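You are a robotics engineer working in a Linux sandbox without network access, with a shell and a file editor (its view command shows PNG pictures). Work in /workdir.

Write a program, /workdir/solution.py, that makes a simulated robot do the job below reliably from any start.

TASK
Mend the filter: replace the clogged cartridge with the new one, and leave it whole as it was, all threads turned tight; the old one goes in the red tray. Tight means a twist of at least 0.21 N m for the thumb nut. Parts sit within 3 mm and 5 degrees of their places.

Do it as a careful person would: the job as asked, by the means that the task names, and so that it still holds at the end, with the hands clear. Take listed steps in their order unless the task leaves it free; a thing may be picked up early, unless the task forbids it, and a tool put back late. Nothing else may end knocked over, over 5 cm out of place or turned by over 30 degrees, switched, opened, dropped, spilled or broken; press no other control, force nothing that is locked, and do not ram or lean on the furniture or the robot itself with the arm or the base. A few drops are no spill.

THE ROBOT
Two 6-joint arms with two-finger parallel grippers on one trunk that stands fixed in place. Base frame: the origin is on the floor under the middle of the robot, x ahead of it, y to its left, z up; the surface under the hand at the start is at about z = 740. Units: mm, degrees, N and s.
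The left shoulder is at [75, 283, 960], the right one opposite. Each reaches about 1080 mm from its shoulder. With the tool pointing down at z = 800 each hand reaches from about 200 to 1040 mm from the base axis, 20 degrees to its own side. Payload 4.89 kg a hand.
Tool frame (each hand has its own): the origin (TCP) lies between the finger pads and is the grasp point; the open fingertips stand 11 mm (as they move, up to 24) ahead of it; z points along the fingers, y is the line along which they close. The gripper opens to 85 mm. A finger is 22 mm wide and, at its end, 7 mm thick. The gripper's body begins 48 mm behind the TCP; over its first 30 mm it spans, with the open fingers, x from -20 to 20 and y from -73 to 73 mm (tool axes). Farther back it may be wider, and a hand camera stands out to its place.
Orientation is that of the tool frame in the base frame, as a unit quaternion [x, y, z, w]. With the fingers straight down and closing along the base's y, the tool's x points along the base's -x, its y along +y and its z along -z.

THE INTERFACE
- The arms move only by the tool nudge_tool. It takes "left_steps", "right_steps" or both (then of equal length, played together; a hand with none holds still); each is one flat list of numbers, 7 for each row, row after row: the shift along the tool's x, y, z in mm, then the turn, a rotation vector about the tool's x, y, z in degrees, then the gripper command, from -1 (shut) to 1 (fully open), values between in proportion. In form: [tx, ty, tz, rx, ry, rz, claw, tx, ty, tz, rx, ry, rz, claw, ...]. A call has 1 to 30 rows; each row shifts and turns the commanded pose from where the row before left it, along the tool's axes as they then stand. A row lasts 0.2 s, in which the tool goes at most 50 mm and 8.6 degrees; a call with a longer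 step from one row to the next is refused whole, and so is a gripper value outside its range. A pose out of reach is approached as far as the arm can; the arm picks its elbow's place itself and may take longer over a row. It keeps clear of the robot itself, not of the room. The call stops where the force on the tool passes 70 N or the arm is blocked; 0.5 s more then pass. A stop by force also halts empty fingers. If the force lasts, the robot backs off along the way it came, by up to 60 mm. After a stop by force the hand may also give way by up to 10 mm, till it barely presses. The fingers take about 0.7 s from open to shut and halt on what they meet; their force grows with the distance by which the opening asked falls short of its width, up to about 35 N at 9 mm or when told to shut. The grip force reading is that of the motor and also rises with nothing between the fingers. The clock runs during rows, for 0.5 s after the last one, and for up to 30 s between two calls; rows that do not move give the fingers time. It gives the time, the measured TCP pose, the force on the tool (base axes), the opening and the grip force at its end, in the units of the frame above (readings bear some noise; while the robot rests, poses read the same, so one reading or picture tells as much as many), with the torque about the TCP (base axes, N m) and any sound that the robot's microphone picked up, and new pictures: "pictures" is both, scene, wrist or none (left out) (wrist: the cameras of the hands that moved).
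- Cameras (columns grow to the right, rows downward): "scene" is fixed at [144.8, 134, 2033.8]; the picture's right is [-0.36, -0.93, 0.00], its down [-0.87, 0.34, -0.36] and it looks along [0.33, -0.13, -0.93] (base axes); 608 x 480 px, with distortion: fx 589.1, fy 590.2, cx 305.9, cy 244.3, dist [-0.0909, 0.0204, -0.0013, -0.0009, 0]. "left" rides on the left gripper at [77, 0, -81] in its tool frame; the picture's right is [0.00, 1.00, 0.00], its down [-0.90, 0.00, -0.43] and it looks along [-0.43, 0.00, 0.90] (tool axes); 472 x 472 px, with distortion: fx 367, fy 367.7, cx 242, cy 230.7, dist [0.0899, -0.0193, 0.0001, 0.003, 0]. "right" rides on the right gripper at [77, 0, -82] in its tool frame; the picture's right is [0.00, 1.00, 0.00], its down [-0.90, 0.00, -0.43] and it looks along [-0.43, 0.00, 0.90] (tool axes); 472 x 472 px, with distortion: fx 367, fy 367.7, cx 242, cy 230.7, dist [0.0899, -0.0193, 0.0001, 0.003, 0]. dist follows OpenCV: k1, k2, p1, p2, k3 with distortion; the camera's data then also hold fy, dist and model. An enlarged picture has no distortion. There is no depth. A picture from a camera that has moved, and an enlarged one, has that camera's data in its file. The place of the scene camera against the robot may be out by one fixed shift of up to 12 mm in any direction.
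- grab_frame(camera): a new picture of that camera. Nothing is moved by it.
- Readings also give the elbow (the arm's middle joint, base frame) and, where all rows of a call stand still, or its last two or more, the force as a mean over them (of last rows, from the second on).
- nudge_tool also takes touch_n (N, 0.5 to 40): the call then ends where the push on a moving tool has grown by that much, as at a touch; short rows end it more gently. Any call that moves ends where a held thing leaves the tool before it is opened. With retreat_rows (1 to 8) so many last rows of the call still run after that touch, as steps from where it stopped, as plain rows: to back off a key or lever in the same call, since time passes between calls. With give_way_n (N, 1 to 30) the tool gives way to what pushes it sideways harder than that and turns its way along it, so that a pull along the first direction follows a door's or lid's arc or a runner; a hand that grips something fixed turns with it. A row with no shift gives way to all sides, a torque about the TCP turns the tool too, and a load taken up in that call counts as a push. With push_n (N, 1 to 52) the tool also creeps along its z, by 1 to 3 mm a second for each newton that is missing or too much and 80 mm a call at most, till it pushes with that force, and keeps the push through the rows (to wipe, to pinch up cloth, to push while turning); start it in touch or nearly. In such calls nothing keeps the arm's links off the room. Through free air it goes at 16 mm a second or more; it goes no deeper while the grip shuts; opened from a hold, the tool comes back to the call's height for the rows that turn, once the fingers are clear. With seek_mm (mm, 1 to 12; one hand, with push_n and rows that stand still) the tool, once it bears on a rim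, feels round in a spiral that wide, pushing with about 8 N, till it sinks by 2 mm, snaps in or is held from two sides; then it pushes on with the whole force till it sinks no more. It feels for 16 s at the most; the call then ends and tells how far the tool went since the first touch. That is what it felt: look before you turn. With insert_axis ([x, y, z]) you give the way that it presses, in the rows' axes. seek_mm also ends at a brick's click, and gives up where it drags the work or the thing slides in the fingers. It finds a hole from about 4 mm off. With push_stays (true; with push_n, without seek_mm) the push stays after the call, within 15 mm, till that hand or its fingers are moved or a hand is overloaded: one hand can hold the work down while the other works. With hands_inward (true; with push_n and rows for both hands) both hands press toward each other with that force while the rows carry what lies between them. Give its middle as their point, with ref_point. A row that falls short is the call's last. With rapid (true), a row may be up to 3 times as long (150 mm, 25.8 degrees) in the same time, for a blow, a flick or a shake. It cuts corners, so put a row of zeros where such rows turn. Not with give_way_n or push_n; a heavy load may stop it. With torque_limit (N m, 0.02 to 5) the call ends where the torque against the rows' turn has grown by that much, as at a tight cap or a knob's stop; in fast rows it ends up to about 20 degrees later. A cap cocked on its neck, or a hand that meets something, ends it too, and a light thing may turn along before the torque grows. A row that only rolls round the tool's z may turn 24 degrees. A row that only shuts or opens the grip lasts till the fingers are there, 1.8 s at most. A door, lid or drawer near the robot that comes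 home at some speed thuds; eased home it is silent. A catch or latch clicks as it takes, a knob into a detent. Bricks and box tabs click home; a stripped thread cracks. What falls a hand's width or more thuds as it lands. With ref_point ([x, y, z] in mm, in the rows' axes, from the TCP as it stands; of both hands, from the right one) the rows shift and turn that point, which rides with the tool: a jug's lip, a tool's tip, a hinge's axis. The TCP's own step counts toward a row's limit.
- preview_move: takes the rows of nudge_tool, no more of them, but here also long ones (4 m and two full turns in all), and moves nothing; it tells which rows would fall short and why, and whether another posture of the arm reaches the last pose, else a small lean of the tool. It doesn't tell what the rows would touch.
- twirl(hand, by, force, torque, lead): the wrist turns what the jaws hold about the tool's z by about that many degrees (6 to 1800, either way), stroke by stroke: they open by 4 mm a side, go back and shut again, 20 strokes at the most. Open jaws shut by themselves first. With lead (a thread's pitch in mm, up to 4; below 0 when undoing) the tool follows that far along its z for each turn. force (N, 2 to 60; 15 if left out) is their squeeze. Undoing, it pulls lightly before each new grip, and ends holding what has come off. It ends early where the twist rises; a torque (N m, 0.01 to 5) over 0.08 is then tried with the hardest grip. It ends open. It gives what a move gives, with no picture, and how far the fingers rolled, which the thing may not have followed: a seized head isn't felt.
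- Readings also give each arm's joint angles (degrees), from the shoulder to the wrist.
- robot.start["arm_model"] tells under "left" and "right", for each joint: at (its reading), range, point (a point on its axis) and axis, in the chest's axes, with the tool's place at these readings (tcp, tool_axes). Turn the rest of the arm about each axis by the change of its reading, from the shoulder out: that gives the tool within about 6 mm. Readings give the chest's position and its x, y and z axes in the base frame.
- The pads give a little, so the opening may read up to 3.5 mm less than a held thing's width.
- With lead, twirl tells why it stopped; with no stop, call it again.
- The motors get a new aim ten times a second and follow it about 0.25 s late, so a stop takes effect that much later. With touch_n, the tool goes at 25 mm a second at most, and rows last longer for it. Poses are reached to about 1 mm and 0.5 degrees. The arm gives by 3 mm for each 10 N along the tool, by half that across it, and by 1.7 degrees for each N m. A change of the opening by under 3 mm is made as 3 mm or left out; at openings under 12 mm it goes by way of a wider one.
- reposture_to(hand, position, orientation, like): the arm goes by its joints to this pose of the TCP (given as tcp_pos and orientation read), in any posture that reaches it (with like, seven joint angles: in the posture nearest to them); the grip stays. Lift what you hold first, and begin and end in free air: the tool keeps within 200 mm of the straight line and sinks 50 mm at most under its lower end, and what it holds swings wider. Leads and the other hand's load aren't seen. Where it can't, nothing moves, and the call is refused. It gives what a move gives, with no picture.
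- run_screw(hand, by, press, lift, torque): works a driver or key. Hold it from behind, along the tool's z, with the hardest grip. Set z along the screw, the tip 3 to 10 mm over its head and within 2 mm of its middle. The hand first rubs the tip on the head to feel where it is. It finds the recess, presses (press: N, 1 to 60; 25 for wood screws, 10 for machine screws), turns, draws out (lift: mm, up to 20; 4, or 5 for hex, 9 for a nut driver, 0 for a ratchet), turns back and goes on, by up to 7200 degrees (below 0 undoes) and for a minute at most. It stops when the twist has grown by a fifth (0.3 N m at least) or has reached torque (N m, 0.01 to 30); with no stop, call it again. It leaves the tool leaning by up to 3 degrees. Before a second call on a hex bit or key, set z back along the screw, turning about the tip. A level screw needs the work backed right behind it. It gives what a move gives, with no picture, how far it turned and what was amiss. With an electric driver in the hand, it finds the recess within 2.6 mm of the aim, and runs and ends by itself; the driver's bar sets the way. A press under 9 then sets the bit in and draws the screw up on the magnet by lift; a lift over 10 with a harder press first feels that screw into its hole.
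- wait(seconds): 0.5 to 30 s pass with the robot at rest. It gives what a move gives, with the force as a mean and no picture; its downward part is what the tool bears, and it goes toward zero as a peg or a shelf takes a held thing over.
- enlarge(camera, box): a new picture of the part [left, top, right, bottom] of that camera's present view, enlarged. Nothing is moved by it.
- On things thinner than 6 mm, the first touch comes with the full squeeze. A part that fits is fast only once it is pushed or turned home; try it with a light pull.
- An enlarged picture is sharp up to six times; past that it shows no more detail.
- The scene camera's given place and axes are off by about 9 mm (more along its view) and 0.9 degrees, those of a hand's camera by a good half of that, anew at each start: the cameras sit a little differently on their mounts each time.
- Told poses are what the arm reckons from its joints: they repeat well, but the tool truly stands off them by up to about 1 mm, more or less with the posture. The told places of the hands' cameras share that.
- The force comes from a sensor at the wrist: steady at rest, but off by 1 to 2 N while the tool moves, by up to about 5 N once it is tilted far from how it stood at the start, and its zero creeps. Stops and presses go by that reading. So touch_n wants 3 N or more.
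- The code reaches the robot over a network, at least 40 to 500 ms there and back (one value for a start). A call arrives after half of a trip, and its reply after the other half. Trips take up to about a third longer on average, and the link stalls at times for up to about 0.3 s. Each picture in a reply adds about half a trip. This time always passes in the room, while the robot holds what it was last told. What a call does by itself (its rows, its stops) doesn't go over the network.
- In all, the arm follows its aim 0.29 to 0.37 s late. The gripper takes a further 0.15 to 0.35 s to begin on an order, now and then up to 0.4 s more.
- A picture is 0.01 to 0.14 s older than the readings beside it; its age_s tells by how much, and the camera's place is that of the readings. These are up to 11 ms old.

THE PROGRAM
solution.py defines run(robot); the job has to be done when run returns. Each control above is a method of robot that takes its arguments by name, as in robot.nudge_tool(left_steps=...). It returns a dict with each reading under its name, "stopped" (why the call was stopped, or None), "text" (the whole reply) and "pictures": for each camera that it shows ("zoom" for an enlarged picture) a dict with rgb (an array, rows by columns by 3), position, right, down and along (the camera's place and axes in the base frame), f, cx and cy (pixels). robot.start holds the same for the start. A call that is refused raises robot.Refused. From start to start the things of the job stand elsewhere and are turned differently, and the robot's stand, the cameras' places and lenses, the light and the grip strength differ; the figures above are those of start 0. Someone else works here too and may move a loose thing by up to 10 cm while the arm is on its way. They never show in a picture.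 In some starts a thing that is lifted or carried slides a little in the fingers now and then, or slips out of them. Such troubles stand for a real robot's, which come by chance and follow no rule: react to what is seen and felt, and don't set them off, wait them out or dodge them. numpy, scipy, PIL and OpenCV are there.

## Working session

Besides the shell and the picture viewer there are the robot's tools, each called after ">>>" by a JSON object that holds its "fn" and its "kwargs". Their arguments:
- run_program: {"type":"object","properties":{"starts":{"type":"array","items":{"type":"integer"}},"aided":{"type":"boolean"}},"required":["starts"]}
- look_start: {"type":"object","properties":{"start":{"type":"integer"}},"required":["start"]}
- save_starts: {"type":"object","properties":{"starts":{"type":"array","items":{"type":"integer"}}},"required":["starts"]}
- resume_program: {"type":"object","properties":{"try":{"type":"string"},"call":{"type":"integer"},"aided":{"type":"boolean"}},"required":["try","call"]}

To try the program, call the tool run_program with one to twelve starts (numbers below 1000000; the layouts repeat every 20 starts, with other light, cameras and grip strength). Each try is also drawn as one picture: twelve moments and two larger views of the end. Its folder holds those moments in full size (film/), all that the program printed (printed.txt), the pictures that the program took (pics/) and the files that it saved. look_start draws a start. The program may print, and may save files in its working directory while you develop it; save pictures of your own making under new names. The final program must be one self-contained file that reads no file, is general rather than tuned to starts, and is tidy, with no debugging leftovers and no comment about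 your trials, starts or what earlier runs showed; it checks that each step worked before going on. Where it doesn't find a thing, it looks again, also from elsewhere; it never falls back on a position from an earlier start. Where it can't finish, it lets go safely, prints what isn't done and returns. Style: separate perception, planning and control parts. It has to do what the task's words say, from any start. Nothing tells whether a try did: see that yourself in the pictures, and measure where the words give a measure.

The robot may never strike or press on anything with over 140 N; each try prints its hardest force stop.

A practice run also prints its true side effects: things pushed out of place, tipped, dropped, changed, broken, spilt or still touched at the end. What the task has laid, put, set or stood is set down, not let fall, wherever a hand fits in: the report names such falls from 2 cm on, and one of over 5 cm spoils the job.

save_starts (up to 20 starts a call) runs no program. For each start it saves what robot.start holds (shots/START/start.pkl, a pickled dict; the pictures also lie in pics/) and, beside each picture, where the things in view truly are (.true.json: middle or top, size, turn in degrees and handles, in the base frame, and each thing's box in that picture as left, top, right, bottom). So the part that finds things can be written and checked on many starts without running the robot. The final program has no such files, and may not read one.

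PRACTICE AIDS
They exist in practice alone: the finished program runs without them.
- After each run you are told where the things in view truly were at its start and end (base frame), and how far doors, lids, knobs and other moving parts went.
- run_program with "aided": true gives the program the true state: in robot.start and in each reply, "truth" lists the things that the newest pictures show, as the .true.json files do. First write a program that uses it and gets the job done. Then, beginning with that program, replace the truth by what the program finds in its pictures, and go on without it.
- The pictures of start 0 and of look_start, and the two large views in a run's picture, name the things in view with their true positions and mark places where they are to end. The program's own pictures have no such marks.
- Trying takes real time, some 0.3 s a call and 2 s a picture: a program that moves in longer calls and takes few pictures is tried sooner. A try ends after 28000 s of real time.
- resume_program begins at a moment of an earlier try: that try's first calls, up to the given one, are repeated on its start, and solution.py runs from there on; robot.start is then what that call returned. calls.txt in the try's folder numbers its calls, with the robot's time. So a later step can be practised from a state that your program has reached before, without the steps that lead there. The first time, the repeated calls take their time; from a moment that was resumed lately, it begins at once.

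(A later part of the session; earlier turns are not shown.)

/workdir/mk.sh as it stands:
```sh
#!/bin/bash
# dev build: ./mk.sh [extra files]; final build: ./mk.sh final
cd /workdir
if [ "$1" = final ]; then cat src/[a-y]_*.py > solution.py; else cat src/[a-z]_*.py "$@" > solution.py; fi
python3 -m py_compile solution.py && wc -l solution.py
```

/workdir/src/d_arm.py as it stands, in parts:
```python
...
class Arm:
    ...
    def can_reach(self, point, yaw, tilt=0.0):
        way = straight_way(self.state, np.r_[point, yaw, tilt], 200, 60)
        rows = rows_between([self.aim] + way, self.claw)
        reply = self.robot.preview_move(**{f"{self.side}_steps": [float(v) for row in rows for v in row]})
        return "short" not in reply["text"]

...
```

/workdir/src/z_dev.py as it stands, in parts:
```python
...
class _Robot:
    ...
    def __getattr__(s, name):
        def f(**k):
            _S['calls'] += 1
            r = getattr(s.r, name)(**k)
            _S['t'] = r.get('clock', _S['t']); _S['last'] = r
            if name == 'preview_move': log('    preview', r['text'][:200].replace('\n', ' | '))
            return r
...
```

>>> {"fn": "run_program", "kwargs": {"starts": [0], "aided": true}}

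```text
start 0: the program ran to its end; ended at 3 s after 7 calls; force stops 0; side effects: none; picture: runs/011_start0/film.png
truly, at the start (base frame, mm): new cartridge middle [568.0, 231.0, 770.0], turned 109.0 degrees; clear sleeve middle [583.0, 50.0, 798.0], turned -90.0 degrees; filter lid middle [583.0, 50.0, 837.0], turned -90.0 degrees; clamp bar middle [583.0, 50.0, 854.0], turned -90.0 degrees; thumb nut middle [583.0, 110.0, 869.0], turned -90.0 degrees; thumb nut middle [583.0, -10.0, 869.0], turned -90.0 degrees; clogged cartridge middle [583.0, 50.0, 792.0], turned -90.0 degrees; red tray top [638.0, -250.0, 744.0], turned 180.0 degrees; red tray middle [638.0, -250.0, 757.0], turned -90.0 degrees
truly, at the end (base frame, mm): new cartridge middle [568.0, 231.0, 770.0], turned 109.0 degrees; clear sleeve middle [583.0, 50.0, 798.0], turned -90.0 degrees; filter lid middle [583.0, 50.0, 837.0], turned -90.0 degrees; clamp bar middle [583.0, 50.0, 854.0], turned -90.0 degrees; thumb nut middle [583.0, 110.0, 869.0], turned -90.0 degrees; thumb nut middle [583.0, -10.0, 869.0], turned -90.0 degrees; clogged cartridge middle [583.0, 50.0, 792.0], turned -90.0 degrees; red tray top [638.0, -250.0, 744.0], turned 180.0 degrees; red tray middle [638.0, -250.0, 757.0], turned -90.0 degrees
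: -90.0, 'tilt': 0, 'foot_top_z': [826.0, 848.0]}, {'name': 'clamp bar', 'centre': [583.0, 50.0, 854.0], 'size': [152.0, 28.0, 12.0], 'yaw': -90.0, 'tilt': 0, 'foot_top_z': [848.0, 860.0]}, {'name': 'thumb nut', 'centre': [583.0, 110.0, 869.0], 'size': [30.0, 30.0, 17.0], 'yaw': -90.0, 'tilt': 0, 'foot_top_z': [860.0, 877.0]}, {'name': 'thumb nut', 'centre': [583.0, -10.0, 869.0], 'size': [30.0, 30.0, 17.0], 'yaw': -90.0, 'tilt': 0, 'foot_top_z': [860.0, 877.0]}, {'name': 'clogged cartridge', 'centre': [583.0, 50.0, 792.0], 'size': [44.0, 44.0, 60.0], 'yaw': -90.0, 'tilt': 0, 'foot_top_z': [762.0, 822.0]}, {'name': 'red tray', 'top': [638.0, -250.0, 744.0], 'size': [120.0, 120.0], 'yaw': 180.0}, {'name': 'red tray', 'centre': [638.0, -250.0, 757.0], 'size': [130.0, 130.0, 35.0], 'yaw': -90.0, 'tilt': 0, 'foot_top_z': [740.0, 775.0]}], 'pictures': {}}
(520, -60, 900) {'stopped': None, 'text': 'right hand would fall short: row 5 (row 5: joint 6 at its end (1 is at the shoulder); short by 45.0 mm and 52.0 degrees; another posture of the arm reaches the last pose)', 'right hand would fall short': 'row 5 (row 5: joint 6 at its end (1 is at the shoulder); short by 45.0 mm and 52.0 degrees; another posture of the arm reaches the last pose)', 'truth': [{'name': 'new cartridge', 'centre': [568.0, 231.0, 770.0], 'size': [44.0, 44.0, 60.0], 'yaw': 109.0, 'tilt': 0, 'foot_top_z': [740.0, 800.0]}, {'name': 'clear sleeve', 'centre': [583.0, 50.0, 798.0], 'size': [58.0, 58.0, 72.0], 'yaw': -90.0, 'tilt': 0, 'foot_top_z': [762.0, 834.0]}, {'name': 'filter lid', 'centre': [583.0, 50.0, 837.0], 'size': [58.0, 58.0, 22.0], 'yaw': -90.0, 'tilt': 0, 'foot_top_z': [826.0, 848.0]}, {'name': 'clamp bar', 'centre': [583.0, 50.0, 854.0], 'size': [152.0, 28.0, 12.0], 'yaw': -90.0, 'tilt': 0, 'foot_top_z':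 [848.0, 860.0]}, {'name': 'thumb nut', 'centre': [583.0, 110.0, 869.0], 'size': [30.0, 30.0, 17.0], 'yaw': -90.0, 'tilt': 0, 'foot_top_z': [860.0, 877.0]}, {'name': 'thumb nut', 'centre': [583.0, -10.0, 869.0], 'size': [30.0, 30.0, 17.0], 'yaw': -90.0, 'tilt': 0, 'foot_top_z': [860.0, 877.0]}, {'name': 'clogged cartridge', 'centre': [583.0, 50.0, 792.0], 'size': [44.0, 44.0, 60.0], 'yaw': -90.0, 'tilt': 0, 'foot_top_z': [762.0, 822.0]}, {'name': 'red tray', 'top': [638.0, -250.0, 744.0], 'size': [120.0, 120.0], 'yaw': 180.0}, {'name': 'red tray', 'centre': [638.0, -250.0, 757.0], 'size': [130.0, 130.0, 35.0], 'yaw': -90.0, 'tilt': 0, 'foot_top_z': [740.0, 775.0]}], 'pictures': {}}
```

```bash
cd /workdir && cut -c1-260 runs/011_start0/printed.txt
```

```text
(520, -60, 1070) {'stopped': None, 'text': 'every row is in reach', 'every row is in reach': '', 'truth': [{'name': 'new cartridge', 'centre': [568.0, 231.0, 770.0], 'size': [44.0, 44.0, 60.0], 'yaw': 109.0, 'tilt': 0, 'foot_top_z': [740.0, 800.0]}, {'name': '
(620, 400, 1070) {'stopped': None, 'text': 'right hand would fall short: row 3 (row 3: joint 3 at its end (1 is at the shoulder); short by 167.0 mm and 0.0 degrees; no clear posture reaches the last pose from here)', 'right hand would fall short': 'row 3 (row 
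(633, 100, 1070) {'stopped': None, 'text': 'every row is in reach', 'every row is in reach': '', 'truth': [{'name': 'new cartridge', 'centre': [568.0, 231.0, 770.0], 'size': [44.0, 44.0, 60.0], 'yaw': 109.0, 'tilt': 0, 'foot_top_z': [740.0, 800.0]}, {'name': '
(380, -100, 1070) {'stopped': None, 'text': 'every row is in reach', 'every row is in reach': '', 'truth': [{'name': 'new cartridge', 'centre': [568.0, 231.0, 770.0], 'size': [44.0, 44.0, 60.0], 'yaw': 109.0, 'tilt': 0, 'foot_top_z': [740.0, 800.0]}, {'name': 
(350, 0, 766) {'stopped': None, 'text': 'every row is in reach', 'every row is in reach': '', 'truth': [{'name': 'new cartridge', 'centre': [568.0, 231.0, 770.0], 'size': [44.0, 44.0, 60.0], 'yaw': 109.0, 'tilt': 0, 'foot_top_z': [740.0, 800.0]}, {'name': 'cle
(1200, -300, 800) {'stopped': None, 'text': 'right hand would fall short: row 3, 4 (row 3: joint 3 at its end (1 is at the shoulder); short by 98.0 mm and 0.0 degrees; no clear posture reaches the last pose from here)', 'right hand would fall short': 'row 3, 4
(520, -60, 900) {'stopped': None, 'text': 'right hand would fall short: row 5 (row 5: joint 6 at its end (1 is at the shoulder); short by 45.0 mm and 52.0 degrees; another posture of the arm reaches the last pose)', 'right hand would fall short': 'row 5 (row 5
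```

```bash
cd /workdir && sed -i 's/return "short" not in reply\["text"\]/return "fall short" not in reply["text"]/' src/d_arm.py && sed -i "s/if name == 'preview_move': log/if name == 'preview_move' and 'short' in r['text']: log/" src/z_dev.py && ./mk.sh
```

```text
1076 solution.py
```

>>> {"fn": "run_program", "kwargs": {"starts": [0,1,2,3], "aided": true}}

```text
start 0: the program ran to its end; ended at 1143 s after 539 calls; force stops 0; side effects: none; picture: runs/012_start0/film.png
truly, at the start (base frame, mm): new cartridge middle [568.0, 231.0, 770.0], turned 109.0 degrees; clear sleeve middle [583.0, 50.0, 798.0], turned -90.0 degrees; filter lid middle [583.0, 50.0, 837.0], turned -90.0 degrees; clamp bar middle [583.0, 50.0, 854.0], turned -90.0 degrees; thumb nut middle [583.0, 110.0, 869.0], turned -90.0 degrees; thumb nut middle [583.0, -10.0, 869.0], turned -90.0 degrees; clogged cartridge middle [583.0, 50.0, 792.0], turned -90.0 degrees; red tray top [638.0, -250.0, 744.0], turned 180.0 degrees; red tray middle [638.0, -250.0, 757.0], turned -90.0 degrees
truly, at the end (base frame, mm): new cartridge middle [583.0, 50.0, 792.0], turned 63.0 degrees; clear sleeve middle [583.0, 49.0, 798.0], turned -60.0 degrees; filter lid middle [583.0, 49.0, 837.0], turned -60.0 degrees; clamp bar middle [583.0, 49.0, 854.0], turned -91.0 degrees; thumb nut middle [583.0, 110.0, 869.0], turned 65.0 degrees; thumb nut middle [583.0, -10.0, 869.0], turned 104.0 degrees; clogged cartridge middle [640.0, -250.0, 774.0], turned 180.0 degrees; red tray top [638.0, -250.0, 744.0], turned 180.0 degrees; red tray middle [638.0, -250.0, 757.0], turned -90.0 degrees
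[1139] The filter is mended.
[1142] 
    job.withdraw()
    ~~~~~~~~~~~~^^
  File "solution.py", line 1003, in withdraw
    self.rest(arm)
    ~~~~~~~~~^^^^^
  File "solution.py", line 665, in rest
    arm.travel(point, 0)
    ~~~~~~~~~~^^^^^^^^^^
  File "solution.py", line 561, in travel
    self.go(np.r_[point[:2], max(clear, point[2])], yaw, tilt, step=25 if self.part else 45)
    ~~~~~~~^^^^^^^^^^^^^^^^^^^^^^^^^^^^^^^^^^^^^^^^^^^^^^^^^^^^^^^^^^^^^^^^^^^^^^^^^^^^^^^^^
  File "solution.py", line 549, in go
    return self.follow(straight_way(start, end, step), pause, **limit)
           ~~~~~~~~~~~^^^^^^^^^^^^^^^^^^^^^^^^^^^^^^^^^^^^^^^^^^^^^^^^
  File "solution.py", line 1047, in _f
    try: return _follow(s, poses, pause, **limit)
                ~~~~~~~^^^^^^^^^^^^^^^^^^^^^^^^^^
  File "solution.py", line 543, in follow
    raise Mishap(f"the arm was held up ({stopped})")
<run_path>.Mishap: the arm was held up (None)

time 1142.5 calls 539

start 1: the program ran to its end; ended at 216 s after 144 calls; force stops 0; side effects: none; picture: runs/012_start1/film.png
truly, at the start (base frame, mm): new cartridge middle [551.0, 317.0, 770.0], turned 114.0 degrees; clear sleeve middle [483.0, -100.0, 798.0], turned -90.0 degrees; filter lid middle [483.0, -100.0, 837.0], turned -90.0 degrees; clamp bar middle [483.0, -100.0, 854.0], turned -90.0 degrees; thumb nut middle [483.0, -40.0, 869.0], turned -90.0 degrees; thumb nut middle [483.0, -160.0, 869.0], turned -90.0 degrees; clogged cartridge middle [483.0, -100.0, 792.0], turned -90.0 degrees; red tray top [538.0, -400.0, 744.0], turned -180.0 degrees; leaflet middle [723.0, -236.0, 873.0], turned -91.0 degrees; red tray middle [538.0, -400.0, 757.0], turned -90.0 degrees
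truly, at the end (base frame, mm): 
[183] thumb nut: it slipped out of the fingers
[215] Stopped: the thumb nut wasn't found. Not done: take the first nut off; take the second nut off; take the bar off; take the sleeve and the lid off; put the clogged cartridge in the tray; fit the new cartridge; fit the sleeve and the lid; fit the bar; screw the first nut on; screw the second nut on; tighten the nuts; check the filter and the tray.
time 216.4 calls 144

start 2: the program ran to its end; ended at 939 s after 523 calls; force stops 0; side effects: none; picture: runs/012_start2/film.png
truly, at the start (base frame, mm): new cartridge middle [639.0, 251.0, 770.0], turned 65.0 degrees; clear sleeve middle [533.0, 100.0, 798.0], turned -90.0 degrees; filter lid middle [533.0, 100.0, 837.0], turned -90.0 degrees; clamp bar middle [533.0, 100.0, 854.0], turned -90.0 degrees; thumb nut middle [533.0, 160.0, 869.0], turned -90.0 degrees; thumb nut middle [533.0, 40.0, 869.0], turned -90.0 degrees; clogged cartridge middle [533.0, 100.0, 792.0], turned -90.0 degrees; red tray top [588.0, -200.0, 744.0], turned 180.0 degrees; red tray middle [588.0, -200.0, 757.0], turned -90.0 degrees
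truly, at the end (base frame, mm): new cartridge middle [534.0, 100.0, 792.0], turned -24.0 degrees; clear sleeve middle [532.0, 99.0, 798.0], turned -59.0 degrees; filter lid middle [532.0, 99.0, 837.0], turned -59.0 degrees; clamp bar middle [533.0, 100.0, 854.0], turned -90.0 degrees; thumb nut middle [533.0, 160.0, 869.0], turned 58.0 degrees; thumb nut middle [533.0, 40.0, 869.0], turned 113.0 degrees; clogged cartridge middle [587.0, -200.0, 774.0], turned 180.0 degrees; red tray top [588.0, -200.0, 744.0], turned 180.0 degrees; red tray middle [588.0, -200.0, 757.0], turned -90.0 degrees; plastic plant pot middle [728.0, -500.0, 800.0], turned -90.0 degrees
[936] The filter is mended.
time 938.9 calls 523

start 3: the program ran to its end; ended at 1080 s after 594 calls; force stops 0; side effects: none; picture: runs/012_start3/film.png
truly, at the start (base frame, mm): new cartridge middle [533.0, 378.0, 770.0], turned 86.0 degrees; clear sleeve middle [583.0, 0.0, 798.0], turned -90.0 degrees; filter lid middle [583.0, 0.0, 837.0], turned -90.0 degrees; clamp bar middle [583.0, 0.0, 854.0], turned -90.0 degrees; thumb nut middle [583.0, 60.0, 869.0], turned -90.0 degrees; thumb nut middle [583.0, -60.0, 869.0], turned -90.0 degrees; clogged cartridge middle [583.0, 0.0, 792.0], turned -90.0 degrees; red tray top [638.0, -300.0, 744.0], turned 180.0 degrees; red tray middle [638.0, -300.0, 757.0], turned -90.0 degrees
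truly, at the end (base frame, mm): new cartridge middle [583.0, 0.0, 792.0], turned -79.0 degrees; clear sleeve middle [583.0, -1.0, 798.0], turned 120.0 degrees; clamp bar middle [583.0, 0.0, 854.0], turned -90.0 degrees; thumb nut middle [583.0, 60.0, 869.0], turned 44.0 degrees; thumb nut middle [583.0, -60.0, 869.0], turned 83.0 degrees; clogged cartridge middle [636.0, -299.0, 774.0], turned -175.0 degrees; red tray top [638.0, -300.0, 744.0], turned 180.0 degrees; red tray middle [638.0, -300.0, 757.0], turned -90.0 degrees
[190] thumb nut: it slipped out of the fingers
[214] thumb nut: the fingers missed it
[1077] The filter is mended.
time 1080.2 calls 594
```

```bash
cd /workdir && grep -v "^    #" runs/012_start2/log.txt | cut -c1-210 | sed 's/np.float64//g' | head -150
```

```text
    VIEW v001 #4 thunut [533, 40, 869]
  = locate [((0.87), [527.7, 30.2, 865.0])]
    VIEW v002 #8 clesle [533, 100, 798]; fillid [533, 100, 837]; clabar [533, 100, 854]; thunut [533, 160, 869]; thunut [533, 40, 869]; clocar [533, 100, 792]
  = locate [((0.95), [527.9, 157.4, 862.2]), ((0.93), [528.7, 37.0, 861.8])]
    VIEW v003 #10 clesle [533, 100, 798]; fillid [533, 100, 837]; clabar [533, 100, 854]; thunut [533, 160, 869]; thunut [533, 40, 869]; clocar [533, 100, 792]
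  = locate [((0.92), [528.5, 157.6, 862.0]), ((0.92), [529.0, 37.2, 862.5])]
    VIEW v004 #12 clesle [533, 100, 798]; fillid [533, 100, 837]; clabar [533, 100, 854]; thunut [533, 160, 869]; thunut [533, 40, 869]; clocar [533, 100, 792]
  = locate [((0.89), [532.4, 165.4, 864.8]), ((0.88), [532.7, 45.6, 863.0])]
    VIEW v005 #14 clesle [533, 100, 798]; fillid [533, 100, 837]; clabar [533, 100, 854]; thunut [533, 160, 869]; thunut [533, 40, 869]; clocar [533, 100, 792]
  = locate [((0.94), [527.3, 161.2, 863.9]), ((0.88), [528.5, 40.4, 861.5])]
    VIEW v006 #16 clesle [533, 100, 798]; fillid [533, 100, 837]; clabar [533, 100, 854]; thunut [533, 160, 869]; thunut [533, 40, 869]; clocar [533, 100, 792]
  = locate [((0.93), [532.3, 36.2, 863.8]), ((0.85), [532.5, 157.2, 861.5])]
    VIEW v007 #18 clesle [533, 100, 798]; fillid [533, 100, 837]; clabar [533, 100, 854]; thunut [533, 160, 869]; thunut [533, 40, 869]; clocar [533, 100, 792]
  = locate [((0.92), [538.3, 38.5, 865.3]), ((0.92), [537.5, 158.9, 862.6])]
    VIEW v008 #20 clesle [533, 100, 798]; fillid [533, 100, 837]; clabar [533, 100, 854]; thunut [533, 160, 869]; thunut [533, 40, 869]; clocar [533, 100, 792]
  = locate [((0.84), [529.6, 37.4, 862.7]), ((0.78), [528.7, 157.9, 863.2])]
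  = calibrate mount [1.81 0.63 4.7 ] frame [532.88 100.69 740.  ] z-axis [0. 0. 1.] yaw 90.2 err 0.31
  = calibrate mount [1.8  0.37 5.24] frame [532.88 100.69 739.4 ] z-axis [0. 0. 1.] yaw 90.2 err 0.31
    VIEW v009 #29 clesle [533, 100, 798]; fillid [533, 100, 837]; clabar [533, 100, 854]; thunut [533, 160, 869]; thunut [533, 40, 869]; clocar [533, 100, 792]
  = locate [((0.94), [527.9, 150.1, 865.7]), ((0.93), [529.0, 29.7, 866.5])]
    VIEW v010 #31 clesle [533, 100, 798]; fillid [533, 100, 837]; clabar [533, 100, 854]; thunut [533, 160, 869]; thunut [533, 40, 869]; clocar [533, 100, 792]
  = locate [((0.9), [526.6, 169.3, 867.9]), ((0.85), [527.5, 49.0, 866.7])]
    VIEW v011 #33 clesle [533, 100, 798]; fillid [533, 100, 837]; clabar [533, 100, 854]; thunut [533, 160, 869]; thunut [533, 40, 869]; clocar [533, 100, 792]
  = locate [((0.99), [521.8, 156.3, 867.4]), ((0.9), [523.4, 35.3, 866.5])]
    VIEW v012 #35 clesle [533, 100, 798]; fillid [533, 100, 837]; clabar [533, 100, 854]; thunut [533, 160, 869]; thunut [533, 40, 869]; clocar [533, 100, 792]
  = locate [((0.93), [537.0, 30.0, 867.3]), ((0.81), [536.2, 150.8, 866.0])]
    VIEW v013 #37 clesle [533, 100, 798]; fillid [533, 100, 837]; clabar [533, 100, 854]; thunut [533, 160, 869]; thunut [533, 40, 869]; clocar [533, 100, 792]
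  = locate [((0.92), [543.1, 161.9, 866.4]), ((0.9), [544.9, 40.8, 869.0])]
    VIEW v014 #39 clesle [533, 100, 798]; fillid [533, 100, 837]; clabar [533, 100, 854]; thunut [533, 160, 869]; thunut [533, 40, 869]; clocar [533, 100, 792]
  = locate [((0.89), [528.8, 30.3, 867.2]), ((0.85), [527.8, 150.8, 866.0])]
  = calibrate mount [8.25 1.88 8.5 ] frame [532.89 100.17 740.  ] z-axis [0. 0. 1.] yaw 90.6 err 0.23
  = calibrate mount [8.25 1.83 8.59] frame [532.89 100.17 739.9 ] z-axis [0. 0. 1.] yaw 90.6 err 0.23
    VIEW v015 #49 redtra [588, -200, 757]
  = locate [((0.93), [589.1, -199.4, 739.9]), ((0.92), [589.1, -199.4, 739.9]), ((0.92), [589.1, -199.4, 739.9]), ((0.9), [589.0, -199.5, 739.9]), ((0.88), [588
    VIEW v016 #52 
  = choose_spot [412.89  90.17 739.9 ]
>> take thumb nut
>> park thumb nut
  = lower 0.6331749167919725
    VIEW v017 #113 clesle [533, 100, 798]; fillid [533, 100, 837]; clabar [533, 100, 854]; thunut [413, 92, 748]; clocar [533, 100, 792]
  = locate [((0.99), [412.4, 92.4, 739.9])]
    VIEW v018 #117 
  = choose_spot [412.89  10.17 739.9 ]
>> take thumb nut
>> park thumb nut
  = lower -0.284380397010068
    VIEW v019 #174 thunut [413, 11, 748]; thunut [413, 92, 748]
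  = locate [((1.0), [412.9, 11.6, 739.9]), ((0.94), [411.7, 92.0, 739.9])]
    VIEW v020 #178 thunut [413, 11, 748]
  = choose_spot [ 452.89 -129.83  739.9 ]
>> take clamp bar
    VIEW v021 #192 clesle [533, 100, 798]; fillid [533, 100, 837]; clabar [534, 100, 854]; thunut [413, 92, 748]; clocar [533, 100, 792]
  = gauge clamp bar was [ 0.19  0.47 25.9 ] now [-0.01 -0.01 26.67] z-axis [-0.  0. -1.] yaw 179.6
>> park clamp bar
  = lower -1.5220865102791095
    VIEW v022 #201 clabar [453, -130, 746]
  = locate [((0.99), [453.1, -129.4, 739.9]), ((0.99), [453.1, -129.4, 739.9]), ((0.98), [453.1, -129.4, 739.9]), ((0.59), [453.8, -206.6, 739.9])]
    VIEW v023 #205 clabar [453, -130, 746]; thunut [413, 11, 748]
  = choose_spot [532.89 -69.83 739.9 ]
>> take sleeve with its lid
    VIEW v024 #216 clesle [533, 100, 798]; fillid [532, 100, 837]; thunut [413, 92, 748]; clocar [533, 100, 792]
  = gauge sleeve with its lid was [-0.38  0.09 65.6 ] now [-2.08  0.18 67.74] z-axis [-0. -0. -1.] yaw 179.7
>> park sleeve with its lid
  = lower -2.1712044992411847
    VIEW v025 #225 clesle [533, -70, 776]; fillid [532, -70, 815]; clabar [453, -130, 746]
  = locate [((0.8), [532.4, -69.7, 739.9])]
>> take clogged cartridge
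    VIEW v026 #231 thunut [413, 92, 748]; clocar [533, 100, 792]
  = gauge clogged cartridge was [ 0.03 -0.19 58.3 ] now [-4.3  -0.34 62.26] z-axis [ 0. -0. -1.] yaw 179.7
>> put_in_tray clogged cartridge
    VIEW v027 #236 clocar [647, -200, 962]; redtra [588, -200, 757]
  = locate [((0.76), [587.4, -200.8, 739.9]), ((0.76), [587.3, -200.8, 739.9]), ((0.76), [587.3, -200.8, 739.9]), ((0.73), [587.8, -201.1, 739.9]), ((0.72), [58
  = lower -3.4152191106179544
    VIEW v028 #240 clocar [587, -200, 775]; redtra [588, -200, 757]
>> take new cartridge
    VIEW v029 #247 newcar [639, 251, 770]
  = locate [((1.05), [639.2, 252.8, 739.4])]
  = choose_grasp_yaw 0
    VIEW v030 #251 newcar [639, 251, 770]
  = locate [((0.99), [638.9, 251.8, 739.4])]
    VIEW v031 #259 newcar [639, 252, 770]
  = gauge new cartridge was [ 0.11  0.   56.8 ] now [-0.64  0.35 57.81] z-axis [ 0.  0. -1.] yaw 180.0
>> insert new cartridge
    VIEW v032 #264 newcar [533, 100, 930]; thunut [413, 92, 748]
  = gauge new cartridge was [-0.64  0.35 57.81] now [ 0.47 -0.37 57.76] z-axis [ 0.  0. -1.] yaw 180.0
    VIEW v033 #267 newcar [533, 100, 812]; thunut [413, 92, 748]
  = gauge new cartridge was [ 0.47 -0.37 57.76] now [ 0.56 -0.2  57.52] z-axis [ 0.  0. -1.] yaw 180.0
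  = lower -0.7427962547533298
>> take sleeve with its lid
    VIEW v034 #276 clesle [533, -70, 776]; fillid [532, -70, 815]; clabar [453, -130, 746]
  = locate [((1.0), [531.7, -69.3, 739.9])]
  = choose_grasp_yaw 60
    VIEW v035 #280 clesle [533, -70, 776]; fillid [532, -70, 815]; clabar [453, -130, 746]
  = locate [((0.88), [532.1, -69.8, 739.9])]
    VIEW v036 #284 clesle [532, -70, 776]; fillid [532, -70, 815]; clabar [453, -130, 746]
  = gauge sleeve with its lid was [ 0.23  0.   66.2 ] now [ 0.21 -0.02 65.45] z-axis [-0.  0. -1.] yaw -120.0
>> insert sleeve with its lid
    VIEW v037 #289 newcar [534, 100, 792]; clesle [533, 100, 936]; fillid [533, 100, 975]; thunut [413, 92, 748]
  = gauge sleeve with its lid was [ 0.21 -0.02 65.45] now [-1.   -0.27 67.57] z-axis [-0. -0. -1.] yaw -120.0
    VIEW v038 #293 newcar [534, 100, 792]; clesle [532, 99, 866]; fillid [532, 99, 905]; thunut [413, 92, 748]
  = gauge sleeve with its lid was [-1.   -0.27 67.57] now [-1.05 -0.45 67.72] z-axis [-0. -0. -1.] yaw -120.0
  = lower -1.5299371810037883
>> take clamp bar
    VIEW v039 #305 clabar [453, -130, 746]
  = locate [((0.96), [453.3, -128.8, 739.9]), ((0.96), [453.3, -128.8, 739.9]), ((0.95), [453.3, -128.8, 739.9]), ((0.59), [840.3, -97.6, 739.9]), ((0.57), [840
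  = choose_grasp_yaw 90.55260305792048
    VIEW v040 #309 clabar [453, -130, 746]
  = locate [((1.0), [453.1, -129.4, 739.9]), ((1.0), [453.1, -129.4, 739.9]), ((1.0), [453.1, -129.4, 739.9]), ((0.57), [453.9, -207.4, 739.9])]
    VIEW v041 #317 clabar [453, -130, 746]
  = gauge clamp bar was [ 0.05  0.   24.2 ] now [-0.07 -0.12 25.83] z-axis [-0. -0. -1.] yaw 180.0
>> insert clamp bar
    VIEW v042 #322 newcar [534, 100, 792]; clesle [532, 99, 798]; fillid [532, 99, 837]; clabar [533, 100, 906]; thunut [413, 92, 748]
  = gauge clamp bar was [-0.07 -0.12 25.83] now [-0.13 -0.34 26.88] z-axis [-0.01 -0.   -1.  ] yaw 180.0
    VIEW v043 #325 newcar [534, 100, 792]; clesle [532, 99, 798]; fillid [532, 99, 837]; clabar [533, 99, 890]; thunut [413, 92, 748]
  = gauge clamp bar was [-0.13 -0.34 26.88] now [ 0.07 -0.17 26.35] z-axis [-0.02 -0.   -1.  ] yaw 180.0
  = lower -3.189117022144501
>> take thumb nut
    VIEW v044 #336 newcar [534, 100, 792]; clesle [532, 99, 798]; fillid [532, 99, 837]; clabar [533, 100, 854]; thunut [413, 11, 748]; thunut [413, 92, 748]
  = locate [((1.0), [411.8, 92.6, 739.9]), ((1.0), [413.2, 12.1, 739.9])]
  = choose_grasp_yaw 30
    VIEW v045 #340 newcar [534, 100, 792]; clesle [532, 99, 798]; fillid [532, 99, 837]; clabar [533, 100, 854]; thunut [413, 11, 748]; thunut [413, 92, 748]
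  = locate [((0.99), [412.4, 92.6, 739.9]), ((0.99), [413.8, 12.0, 739.9])]
    VIEW v046 #344 newcar [534, 100, 792]; clesle [532, 99, 798]; fillid [532, 99, 837]; clabar [533, 100, 854]; thunut [413, 11, 748]; thunut [412, 93, 749]
  = gauge thumb nut was [ 0.67  0.   26.3 ] now [-0.43 -0.19 27.55] z-axis [-0. -0. -1.] yaw -150.3
>> screw_on thumb nut
>> insert thumb nut
    VIEW v047 #350 newcar [534, 100, 792]; clesle [532, 99, 798]; fillid [532, 99, 837]; clabar [533, 100, 854]; thunut [413, 11, 748]; thunut [535, 40, 910]
  = gauge thumb nut was [-0.43 -0.19 27.55] now [-0.21 -0.74 27.46] z-axis [-0.  0. -1.] yaw -150.3
    VIEW v048 #352 newcar [534, 100, 792]; clesle [532, 99, 798]; fillid [532, 99, 837]; clabar [533, 100, 854]; thunut [413, 11, 748]; thunut [535, 40, 891]
  = gauge thumb nut was [-0.21 -0.74 27.46] now [-0.04 -0.8  27.85] z-axis [-0.  0. -1.] yaw -150.3
    VIEW v049 #354 newcar [534, 100, 792]; clesle [532, 99, 798]; fillid [532, 99, 837]; clabar [533, 100, 854]; thunut [413, 11, 748]; thunut [534, 40, 883]
  = gauge thumb nut was [-0.04 -0.8  27.85] now [-0.23 -0.59 27.45] z-axis [-0.  0. -1.] yaw -150.3
  = lower 5.351943154216428
    SEEK #355 t632 r [532.4  39.6 893.7] yaw 197 tilt -0 w -165 d [0. 0. 0.] op 28.7 F [-0.2, 0.0, 1.0] Mz 0.01 stopped in row 2 (right hand): it sank and bears again, or is held fro ['clock: 631.8', "right joi
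    VIEW v050 #356 newcar [534, 100, 792]; clesle [532, 99, 798]; fillid [532, 99, 837]; clabar [533, 100, 854]; thunut [413, 11, 748]; thunut [533, 40, 876]
  = gauge thumb nut was [-0.23 -0.59 27.45] now [-0.58 -0.69 27.29] z-axis [-0. -0. -1.] yaw -150.3
  = lower -1.071392721958432
>> take thumb nut
    VIEW v051 #395 thunut [413, 11, 748]; thunut [533, 40, 869]
  = locate [((1.0), [412.4, 11.9, 739.9]), ((0.59), [604.1, 199.6, 739.9]), ((0.57), [607.0, 42.8, 739.9])]
  = choose_grasp_yaw 75
    VIEW v052 #399 thunut [413, 11, 748]; thunut [533, 40, 869]
  = locate [((0.99), [413.0, 11.6, 739.9])]
    VIEW v053 #407 thunut [413, 11, 749]; thunut [533, 40, 869]
  = gauge thumb nut was [ 1.24  0.   26.79] now [ 0.2  -0.21 27.76] z-axis [-0.01 -0.   -1.  ] yaw -104.4
>> screw_on thumb nut
>> insert thumb nut
    VIEW v054 #413 newcar [534, 100, 792]; clesle [532, 99, 798]; fillid [532, 99, 837]; clabar [533, 100, 854]; thunut [532, 162, 910]; thunut [533, 40, 869]
  = gauge thumb nut was [ 0.2  -0.21 27.76] now [ 0.66 -0.62 27.56] z-axis [-0.01 -0.   -1.  ] yaw -104.4
    VIEW v055 #417 newcar [534, 100, 792]; clesle [532, 99, 798]; fillid [532, 99, 837]; clabar [533, 100, 854]; thunut [533, 160, 890]; thunut [533, 40, 869]
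```

```bash
cd /workdir && grep -n -B14 -A22 "slipped" runs/012_start1/log.txt | cut -c1-220| sed 's/np.float64//g'; echo; grep -n -B6 -A34 "slipped" runs/012_start3/log.txt | cut -c1-220| sed 's/np.float64//g'
```

```text
109-    #93 t156 r [ 483.3 -159.7  893.5] yaw -149 tilt 0 w 165 d [-0.52 -0.13 -1.47] op 30.0 F [1.4, -1.0, 0.3] Mz -0.01  
110-    #94 t160 r [ 483.3 -160.   894.6] yaw 181 tilt 0 w -165 d [-0.52  0.17 -1.42] op 30.0 F [1.5, -2.4, 0.3] Mz -0.02  
111-    #95 t161 r [ 483.4 -159.9  894.6] yaw 181 tilt -0 w -165 d [-0.62  0.07  2.08] op 30.0 F [3.8, -1.9, -7.5] Mz -0.02  
112-    #96 t162 r [ 483.4 -159.9  894.6] yaw 181 tilt -0 w -165 d [-0.62  0.07 -1.42] op 30.0 F [1.8, -3.2, 0.4] Mz -0.02  
113-    #97 t164 r [ 482.7 -159.   894.5] yaw 181 tilt -0 w -165 d [ 0.08 -0.83 -1.32] op 39.6 F [-0.5, -0.3, 0.0] Mz 0.0  
114-    #98 t167 r [ 482.9 -159.1  894.5] yaw -149 tilt 0 w 166 d [-0.12 -0.73 -1.32] op 39.6 F [0.3, 0.3, 0.6] Mz 0.0  
115-    #99 t168 r [ 483.4 -159.5  894.6] yaw -149 tilt 0 w 165 d [-0.62 -0.33 -1.42] op 30.0 F [1.2, -1.5, 1.0] Mz -0.02  
116-    #100 t172 r [ 483.4 -159.6  895.5] yaw 181 tilt 0 w -165 d [-0.62 -0.23 -1.17] op 30.0 F [-0.1, 0.0, 0.2] Mz 0.01  
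117-    #101 t174 r [ 483.1 -159.3  899.5] yaw 181 tilt -0 w -165 d [-0.32 -0.53 -1.67] op 30.0 F [-0.4, -0.4, -0.9] Mz 0.0  
118-    #102 t175 r [ 482.9 -159.4  930. ] yaw 181 tilt -0 w -165 d [-0.12 -0.43 -2.17] op 30.0 F [0.1, 0.4, -0.2] Mz -0.01  
119-    #103 t176 r [ 483.  -159.4  929.8] yaw 181 tilt -0 w -165 d [-0.22 -0.43 -1.97] op 30.0 F [0.3, 0.4, -0.2] Mz -0.02  
120->> park thumb nut
121-    #104 t179 r [ 363.  -108.5  928.7] yaw 90 tilt -0 w -62 d [ 0.3  -1.33 -2.37] op 29.0 F [0.0, 0.1, -0.3] Mz 0.0  
122-    #105 t183 r [ 363.6 -108.2  858.5] yaw 89 tilt -0 w -62 d [0. 0. 0.] op 0.0 F [-0.6, 0.4, 0.3] Mz 0.02 stopped in row 15 (right hand): the held thing left the tool; the comm {'touch_n': 4}
123:## thumb nut: it slipped out of the fingers
124-    #106 t184 r [ 363.5 -108.2  858.4] yaw 89 tilt -0 w -62 d [0.1 0.  0.1] op 49.5 F [-0.7, 0.3, 0.3] Mz 0.02  
125-    #108 t186 r [ 363.3 -108.5  939.7] yaw 89 tilt -0 w -62 d [0.3 0.3 0.1] op 49.5 F [-1.2, 1.0, -0.1] Mz -0.01  
126-    #109 t189 r [ 393.2 -270.2 1070.1] yaw 0 tilt 0 w 3 d [ 0.1   0.37 -0.3 ] op 49.5 F [-0.5, 0.6, -0.5] Mz -0.02  
127-    VIEW v016 #110 
128-  = choose_spot [ 363.3  -109.83  739.8 ]
129->> take thumb nut
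130-    #113 t191 r [ 380.1 -108.1 1069.9] yaw -0 tilt 0 w 27 d [-0.1 -0.1 -0.1] op 49.5 F [-0.7, -0.5, -0.1] Mz 0.0  
131-    VIEW v017 #114 
132-  = locate [((0.73), [723.5, -82.9, 739.8]), ((0.61), [677.2, -56.5, 739.8]), ((0.55), [550.9, -161.3, 739.8])]
133-    #116 t192 r [ 419.7 -150.4 1069.9] yaw -0 tilt 0 w 20 d [ 0.3  0.4 -0.1] op 49.5 F [-0.6, 0.1, -0.4] Mz -0.01  
134-    VIEW v018 #117 
135-  = locate [((0.99), [806.2, -247.0, 739.8]), ((0.58), [655.8, -212.1, 739.8])]
136-    #119 t194 r [ 620.3 -150.  1069.7] yaw 0 tilt 0 w 13 d [-0.3  0.   0.1] op 49.5 F [-0.4, 0.0, -0.3] Mz 0.0  
137-    VIEW v019 #120 
138-  = locate [((0.65), [1022.7, -139.6, 739.8]), ((0.61), [738.7, -244.8, 739.8]), ((0.57), [852.0, -210.8, 739.8]), ((0.55), [814.6, -360.2, 739.8])]
139-    #122 t197 r [ 429.2 -450.6 1069.4] yaw -0 tilt 0 w -26 d [0.8  0.77 0.4 ] op 49.5 F [-0.7, 0.4, 0.0] Mz 0.0  
140-    #123 t199 l [ 419.9  149.6 1069.5] yaw 0 tilt 0 w -20 d [0.1 0.4 0.4] op 85.1 F [0.2, 0.4, -0.3] Mz 0.01  
141-    VIEW v020 #124 
142-  = locate []
143-    #126 t201 l [ 429.8  400.2 1068.8] yaw 0 tilt 0 w 18 d [ 0.2 -0.2  1.1] op 85.1 F [-0.6, 0.4, -0.2] Mz 0.01  
144-    #127 t202 r [ 419.6 -400.7 1070. ] yaw 0 tilt 0 w -18 d [ 0.4  0.7 -0.2] op 49.5 F [-0.7, -0.2, 0.5] Mz -0.01  
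145-    VIEW v021 #128 

113-    #97 t181 r [582.2 -59.9 899.9] yaw 187 tilt 0 w -165 d [-0.01 -0.13 -1.98] op 29.3 F [-0.3, 0.5, -0.6] Mz -0.02  
114-    #98 t182 r [582.4 -60.1 929.2] yaw 187 tilt 0 w -165 d [-0.21  0.07 -1.28] op 29.3 F [-0.5, 0.4, -1.0] Mz -0.02  
115-    #99 t184 r [582.5 -60.1 929.2] yaw 187 tilt 0 w -165 d [-0.31  0.07 -1.28] op 29.3 F [-0.7, 0.6, -0.8] Mz -0.02  
116->> park thumb nut
117-    #100 t187 r [462.3 -19.6 928.5] yaw 90 tilt -0 w -59 d [ 0.26 -0.43 -2.07] op 29.3 F [0.0, 0.2, -0.6] Mz 0.0  
118-    #101 t190 r [462.2 -20.2 878. ] yaw 90 tilt 0 w -59 d [0. 0. 0.] op 0.0 F [-0.3, 0.2, -0.2] Mz -0.01 stopped in row 11 (right hand): the held thing left the tool; the comm {'touch_n': 4}
119:## thumb nut: it slipped out of the fingers
120-    #102 t191 r [462.1 -20.3 877.9] yaw 90 tilt 0 w -59 d [0.1 0.1 0.1] op 50.4 F [-0.7, 0.5, 0.0] Mz -0.01  
121-    #104 t193 r [461.8 -20.8 939.5] yaw 90 tilt 0 w -59 d [0.4 0.6 0.4] op 50.4 F [-0.6, 0.8, -0.8] Mz -0.02  
122-    #105 t196 r [ 492.2 -170.5 1069. ] yaw -0 tilt 0 w 15 d [0.36 0.47 0.9 ] op 50.4 F [0.0, 0.6, -0.4] Mz 0.0  
123-    VIEW v016 #106 
124-  = choose_spot [ 462.56 -100.03  739.9 ]
125->> take thumb nut
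126-    #109 t199 r [ 461.9  -19.9 1068.6] yaw 0 tilt 0 w 32 d [ 0.3 -0.3  1.3] op 50.4 F [0.3, -0.3, -0.5] Mz 0.0  
127-    VIEW v017 #110 clesle [583, 0, 798]; fillid [583, 0, 837]; clabar [583, 0, 854]; thunut [462, -17, 748]; clocar [583, 0, 792]
128-  = locate [((1.0), [462.5, -17.3, 739.9]), ((0.56), [658.2, -58.0, 739.9])]
129-  = choose_grasp_yaw 30
130-    #111 t201 r [462.4 -17.4 939.1] yaw 30 tilt 0 w 1 d [0.06 0.12 0.8 ] op 50.4 F [-0.2, 0.1, -0.1] Mz -0.01  
131-    #112 t202 r [462.6 -17.3 939.3] yaw 30 tilt 0 w 1 d [-0.14  0.02  0.6 ] op 50.4 F [-0.1, 0.2, -0.2] Mz -0.01  
132-    #113 t206 r [462.  -17.3 841.3] yaw 30 tilt 0 w 1 d [0.46 0.02 0.1 ] op 50.4 F [-0.3, 0.1, 0.2] Mz 0.01  {'touch_n': 6}
133-    VIEW v018 #114 clesle [583, 0, 798]; fillid [583, 0, 837]; clabar [583, 0, 854]; thunut [462, -17, 748]; clocar [583, 0, 792]
134-  = locate [((0.96), [461.8, -17.4, 739.9])]
135-    #115 t208 r [462.  -17.3 841.4] yaw 30 tilt 0 w 1 d [-0.2  -0.08 -0.  ] op 50.4 F [-0.2, 0.1, 0.0] Mz 0.0  
136-    #116 t212 r [461.8 -17.  766. ] yaw 30 tilt 0 w 2 d [-0.   -0.38  0.4 ] op 50.4 F [-0.3, 0.3, 0.3] Mz 0.01  {'touch_n': 6}
137-    #117 t214 r [461.8 -17.  765.9] yaw 30 tilt 0 w 2 d [-0.   -0.38  0.5 ] op 0.0 F [-0.5, 0.1, 0.2] Mz 0.01  
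138-## thumb nut: the fingers missed it
139-    #118 t215 r [461.8 -17.  765.9] yaw 30 tilt 0 w 2 d [-0.   -0.38  0.5 ] op 49.7 F [-0.4, 0.3, 0.1] Mz 0.01  
140-    #120 t218 r [461.1 -17.4 939.8] yaw 30 tilt 0 w 2 d [0.7  0.02 0.1 ] op 49.7 F [0.0, 0.3, -0.4] Mz -0.02  
141-    #121 t220 r [ 491.7 -170.2 1069.3] yaw 0 tilt 0 w 14 d [0.86 0.17 0.6 ] op 49.7 F [-0.2, 0.3, -0.7] Mz -0.01  
142-    VIEW v019 #122 
143-  = choose_spot [462.56 -40.03 739.9 ]
144->> take thumb nut
145-    #125 t222 r [ 461.5  -16.9 1069.9] yaw 0 tilt 0 w 32 d [ 0.3  -0.48  0.  ] op 49.7 F [0.2, -0.5, 0.0] Mz 0.0  
146-    VIEW v020 #126 clesle [583, 0, 798]; fillid [583, 0, 837]; clabar [583, 0, 854]; thunut [399, 12, 748]; clocar [583, 0, 792]
147-  = locate [((1.0), [399.3, 12.8, 739.9]), ((0.56), [657.5, -58.5, 739.9])]
148-  = choose_grasp_yaw 90
149-    #127 t225 r [398.7  13.2 939.4] yaw 90 tilt 0 w -52 d [ 0.6  -0.44  0.5 ] op 49.7 F [-0.2, 0.2, 0.3] Mz 0.01  
150-    #128 t227 r [398.7  13.1 939.6] yaw 90 tilt 0 w -52 d [ 0.6  -0.34  0.3 ] op 52.3 F [-0.3, 0.3, 0.0] Mz 0.01  
151-    #129 t232 r [398.8  13.3 842. ] yaw 90 tilt 0 w -52 d [ 0.5  -0.54 -0.6 ] op 52.3 F [-0.6, 0.1, -0.1] Mz 0.01  {'touch_n': 6}
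152-    VIEW v021 #130 thunut [399, 12, 748]
153-  = locate [((0.91), [398.3, 12.7, 739.9])]
```

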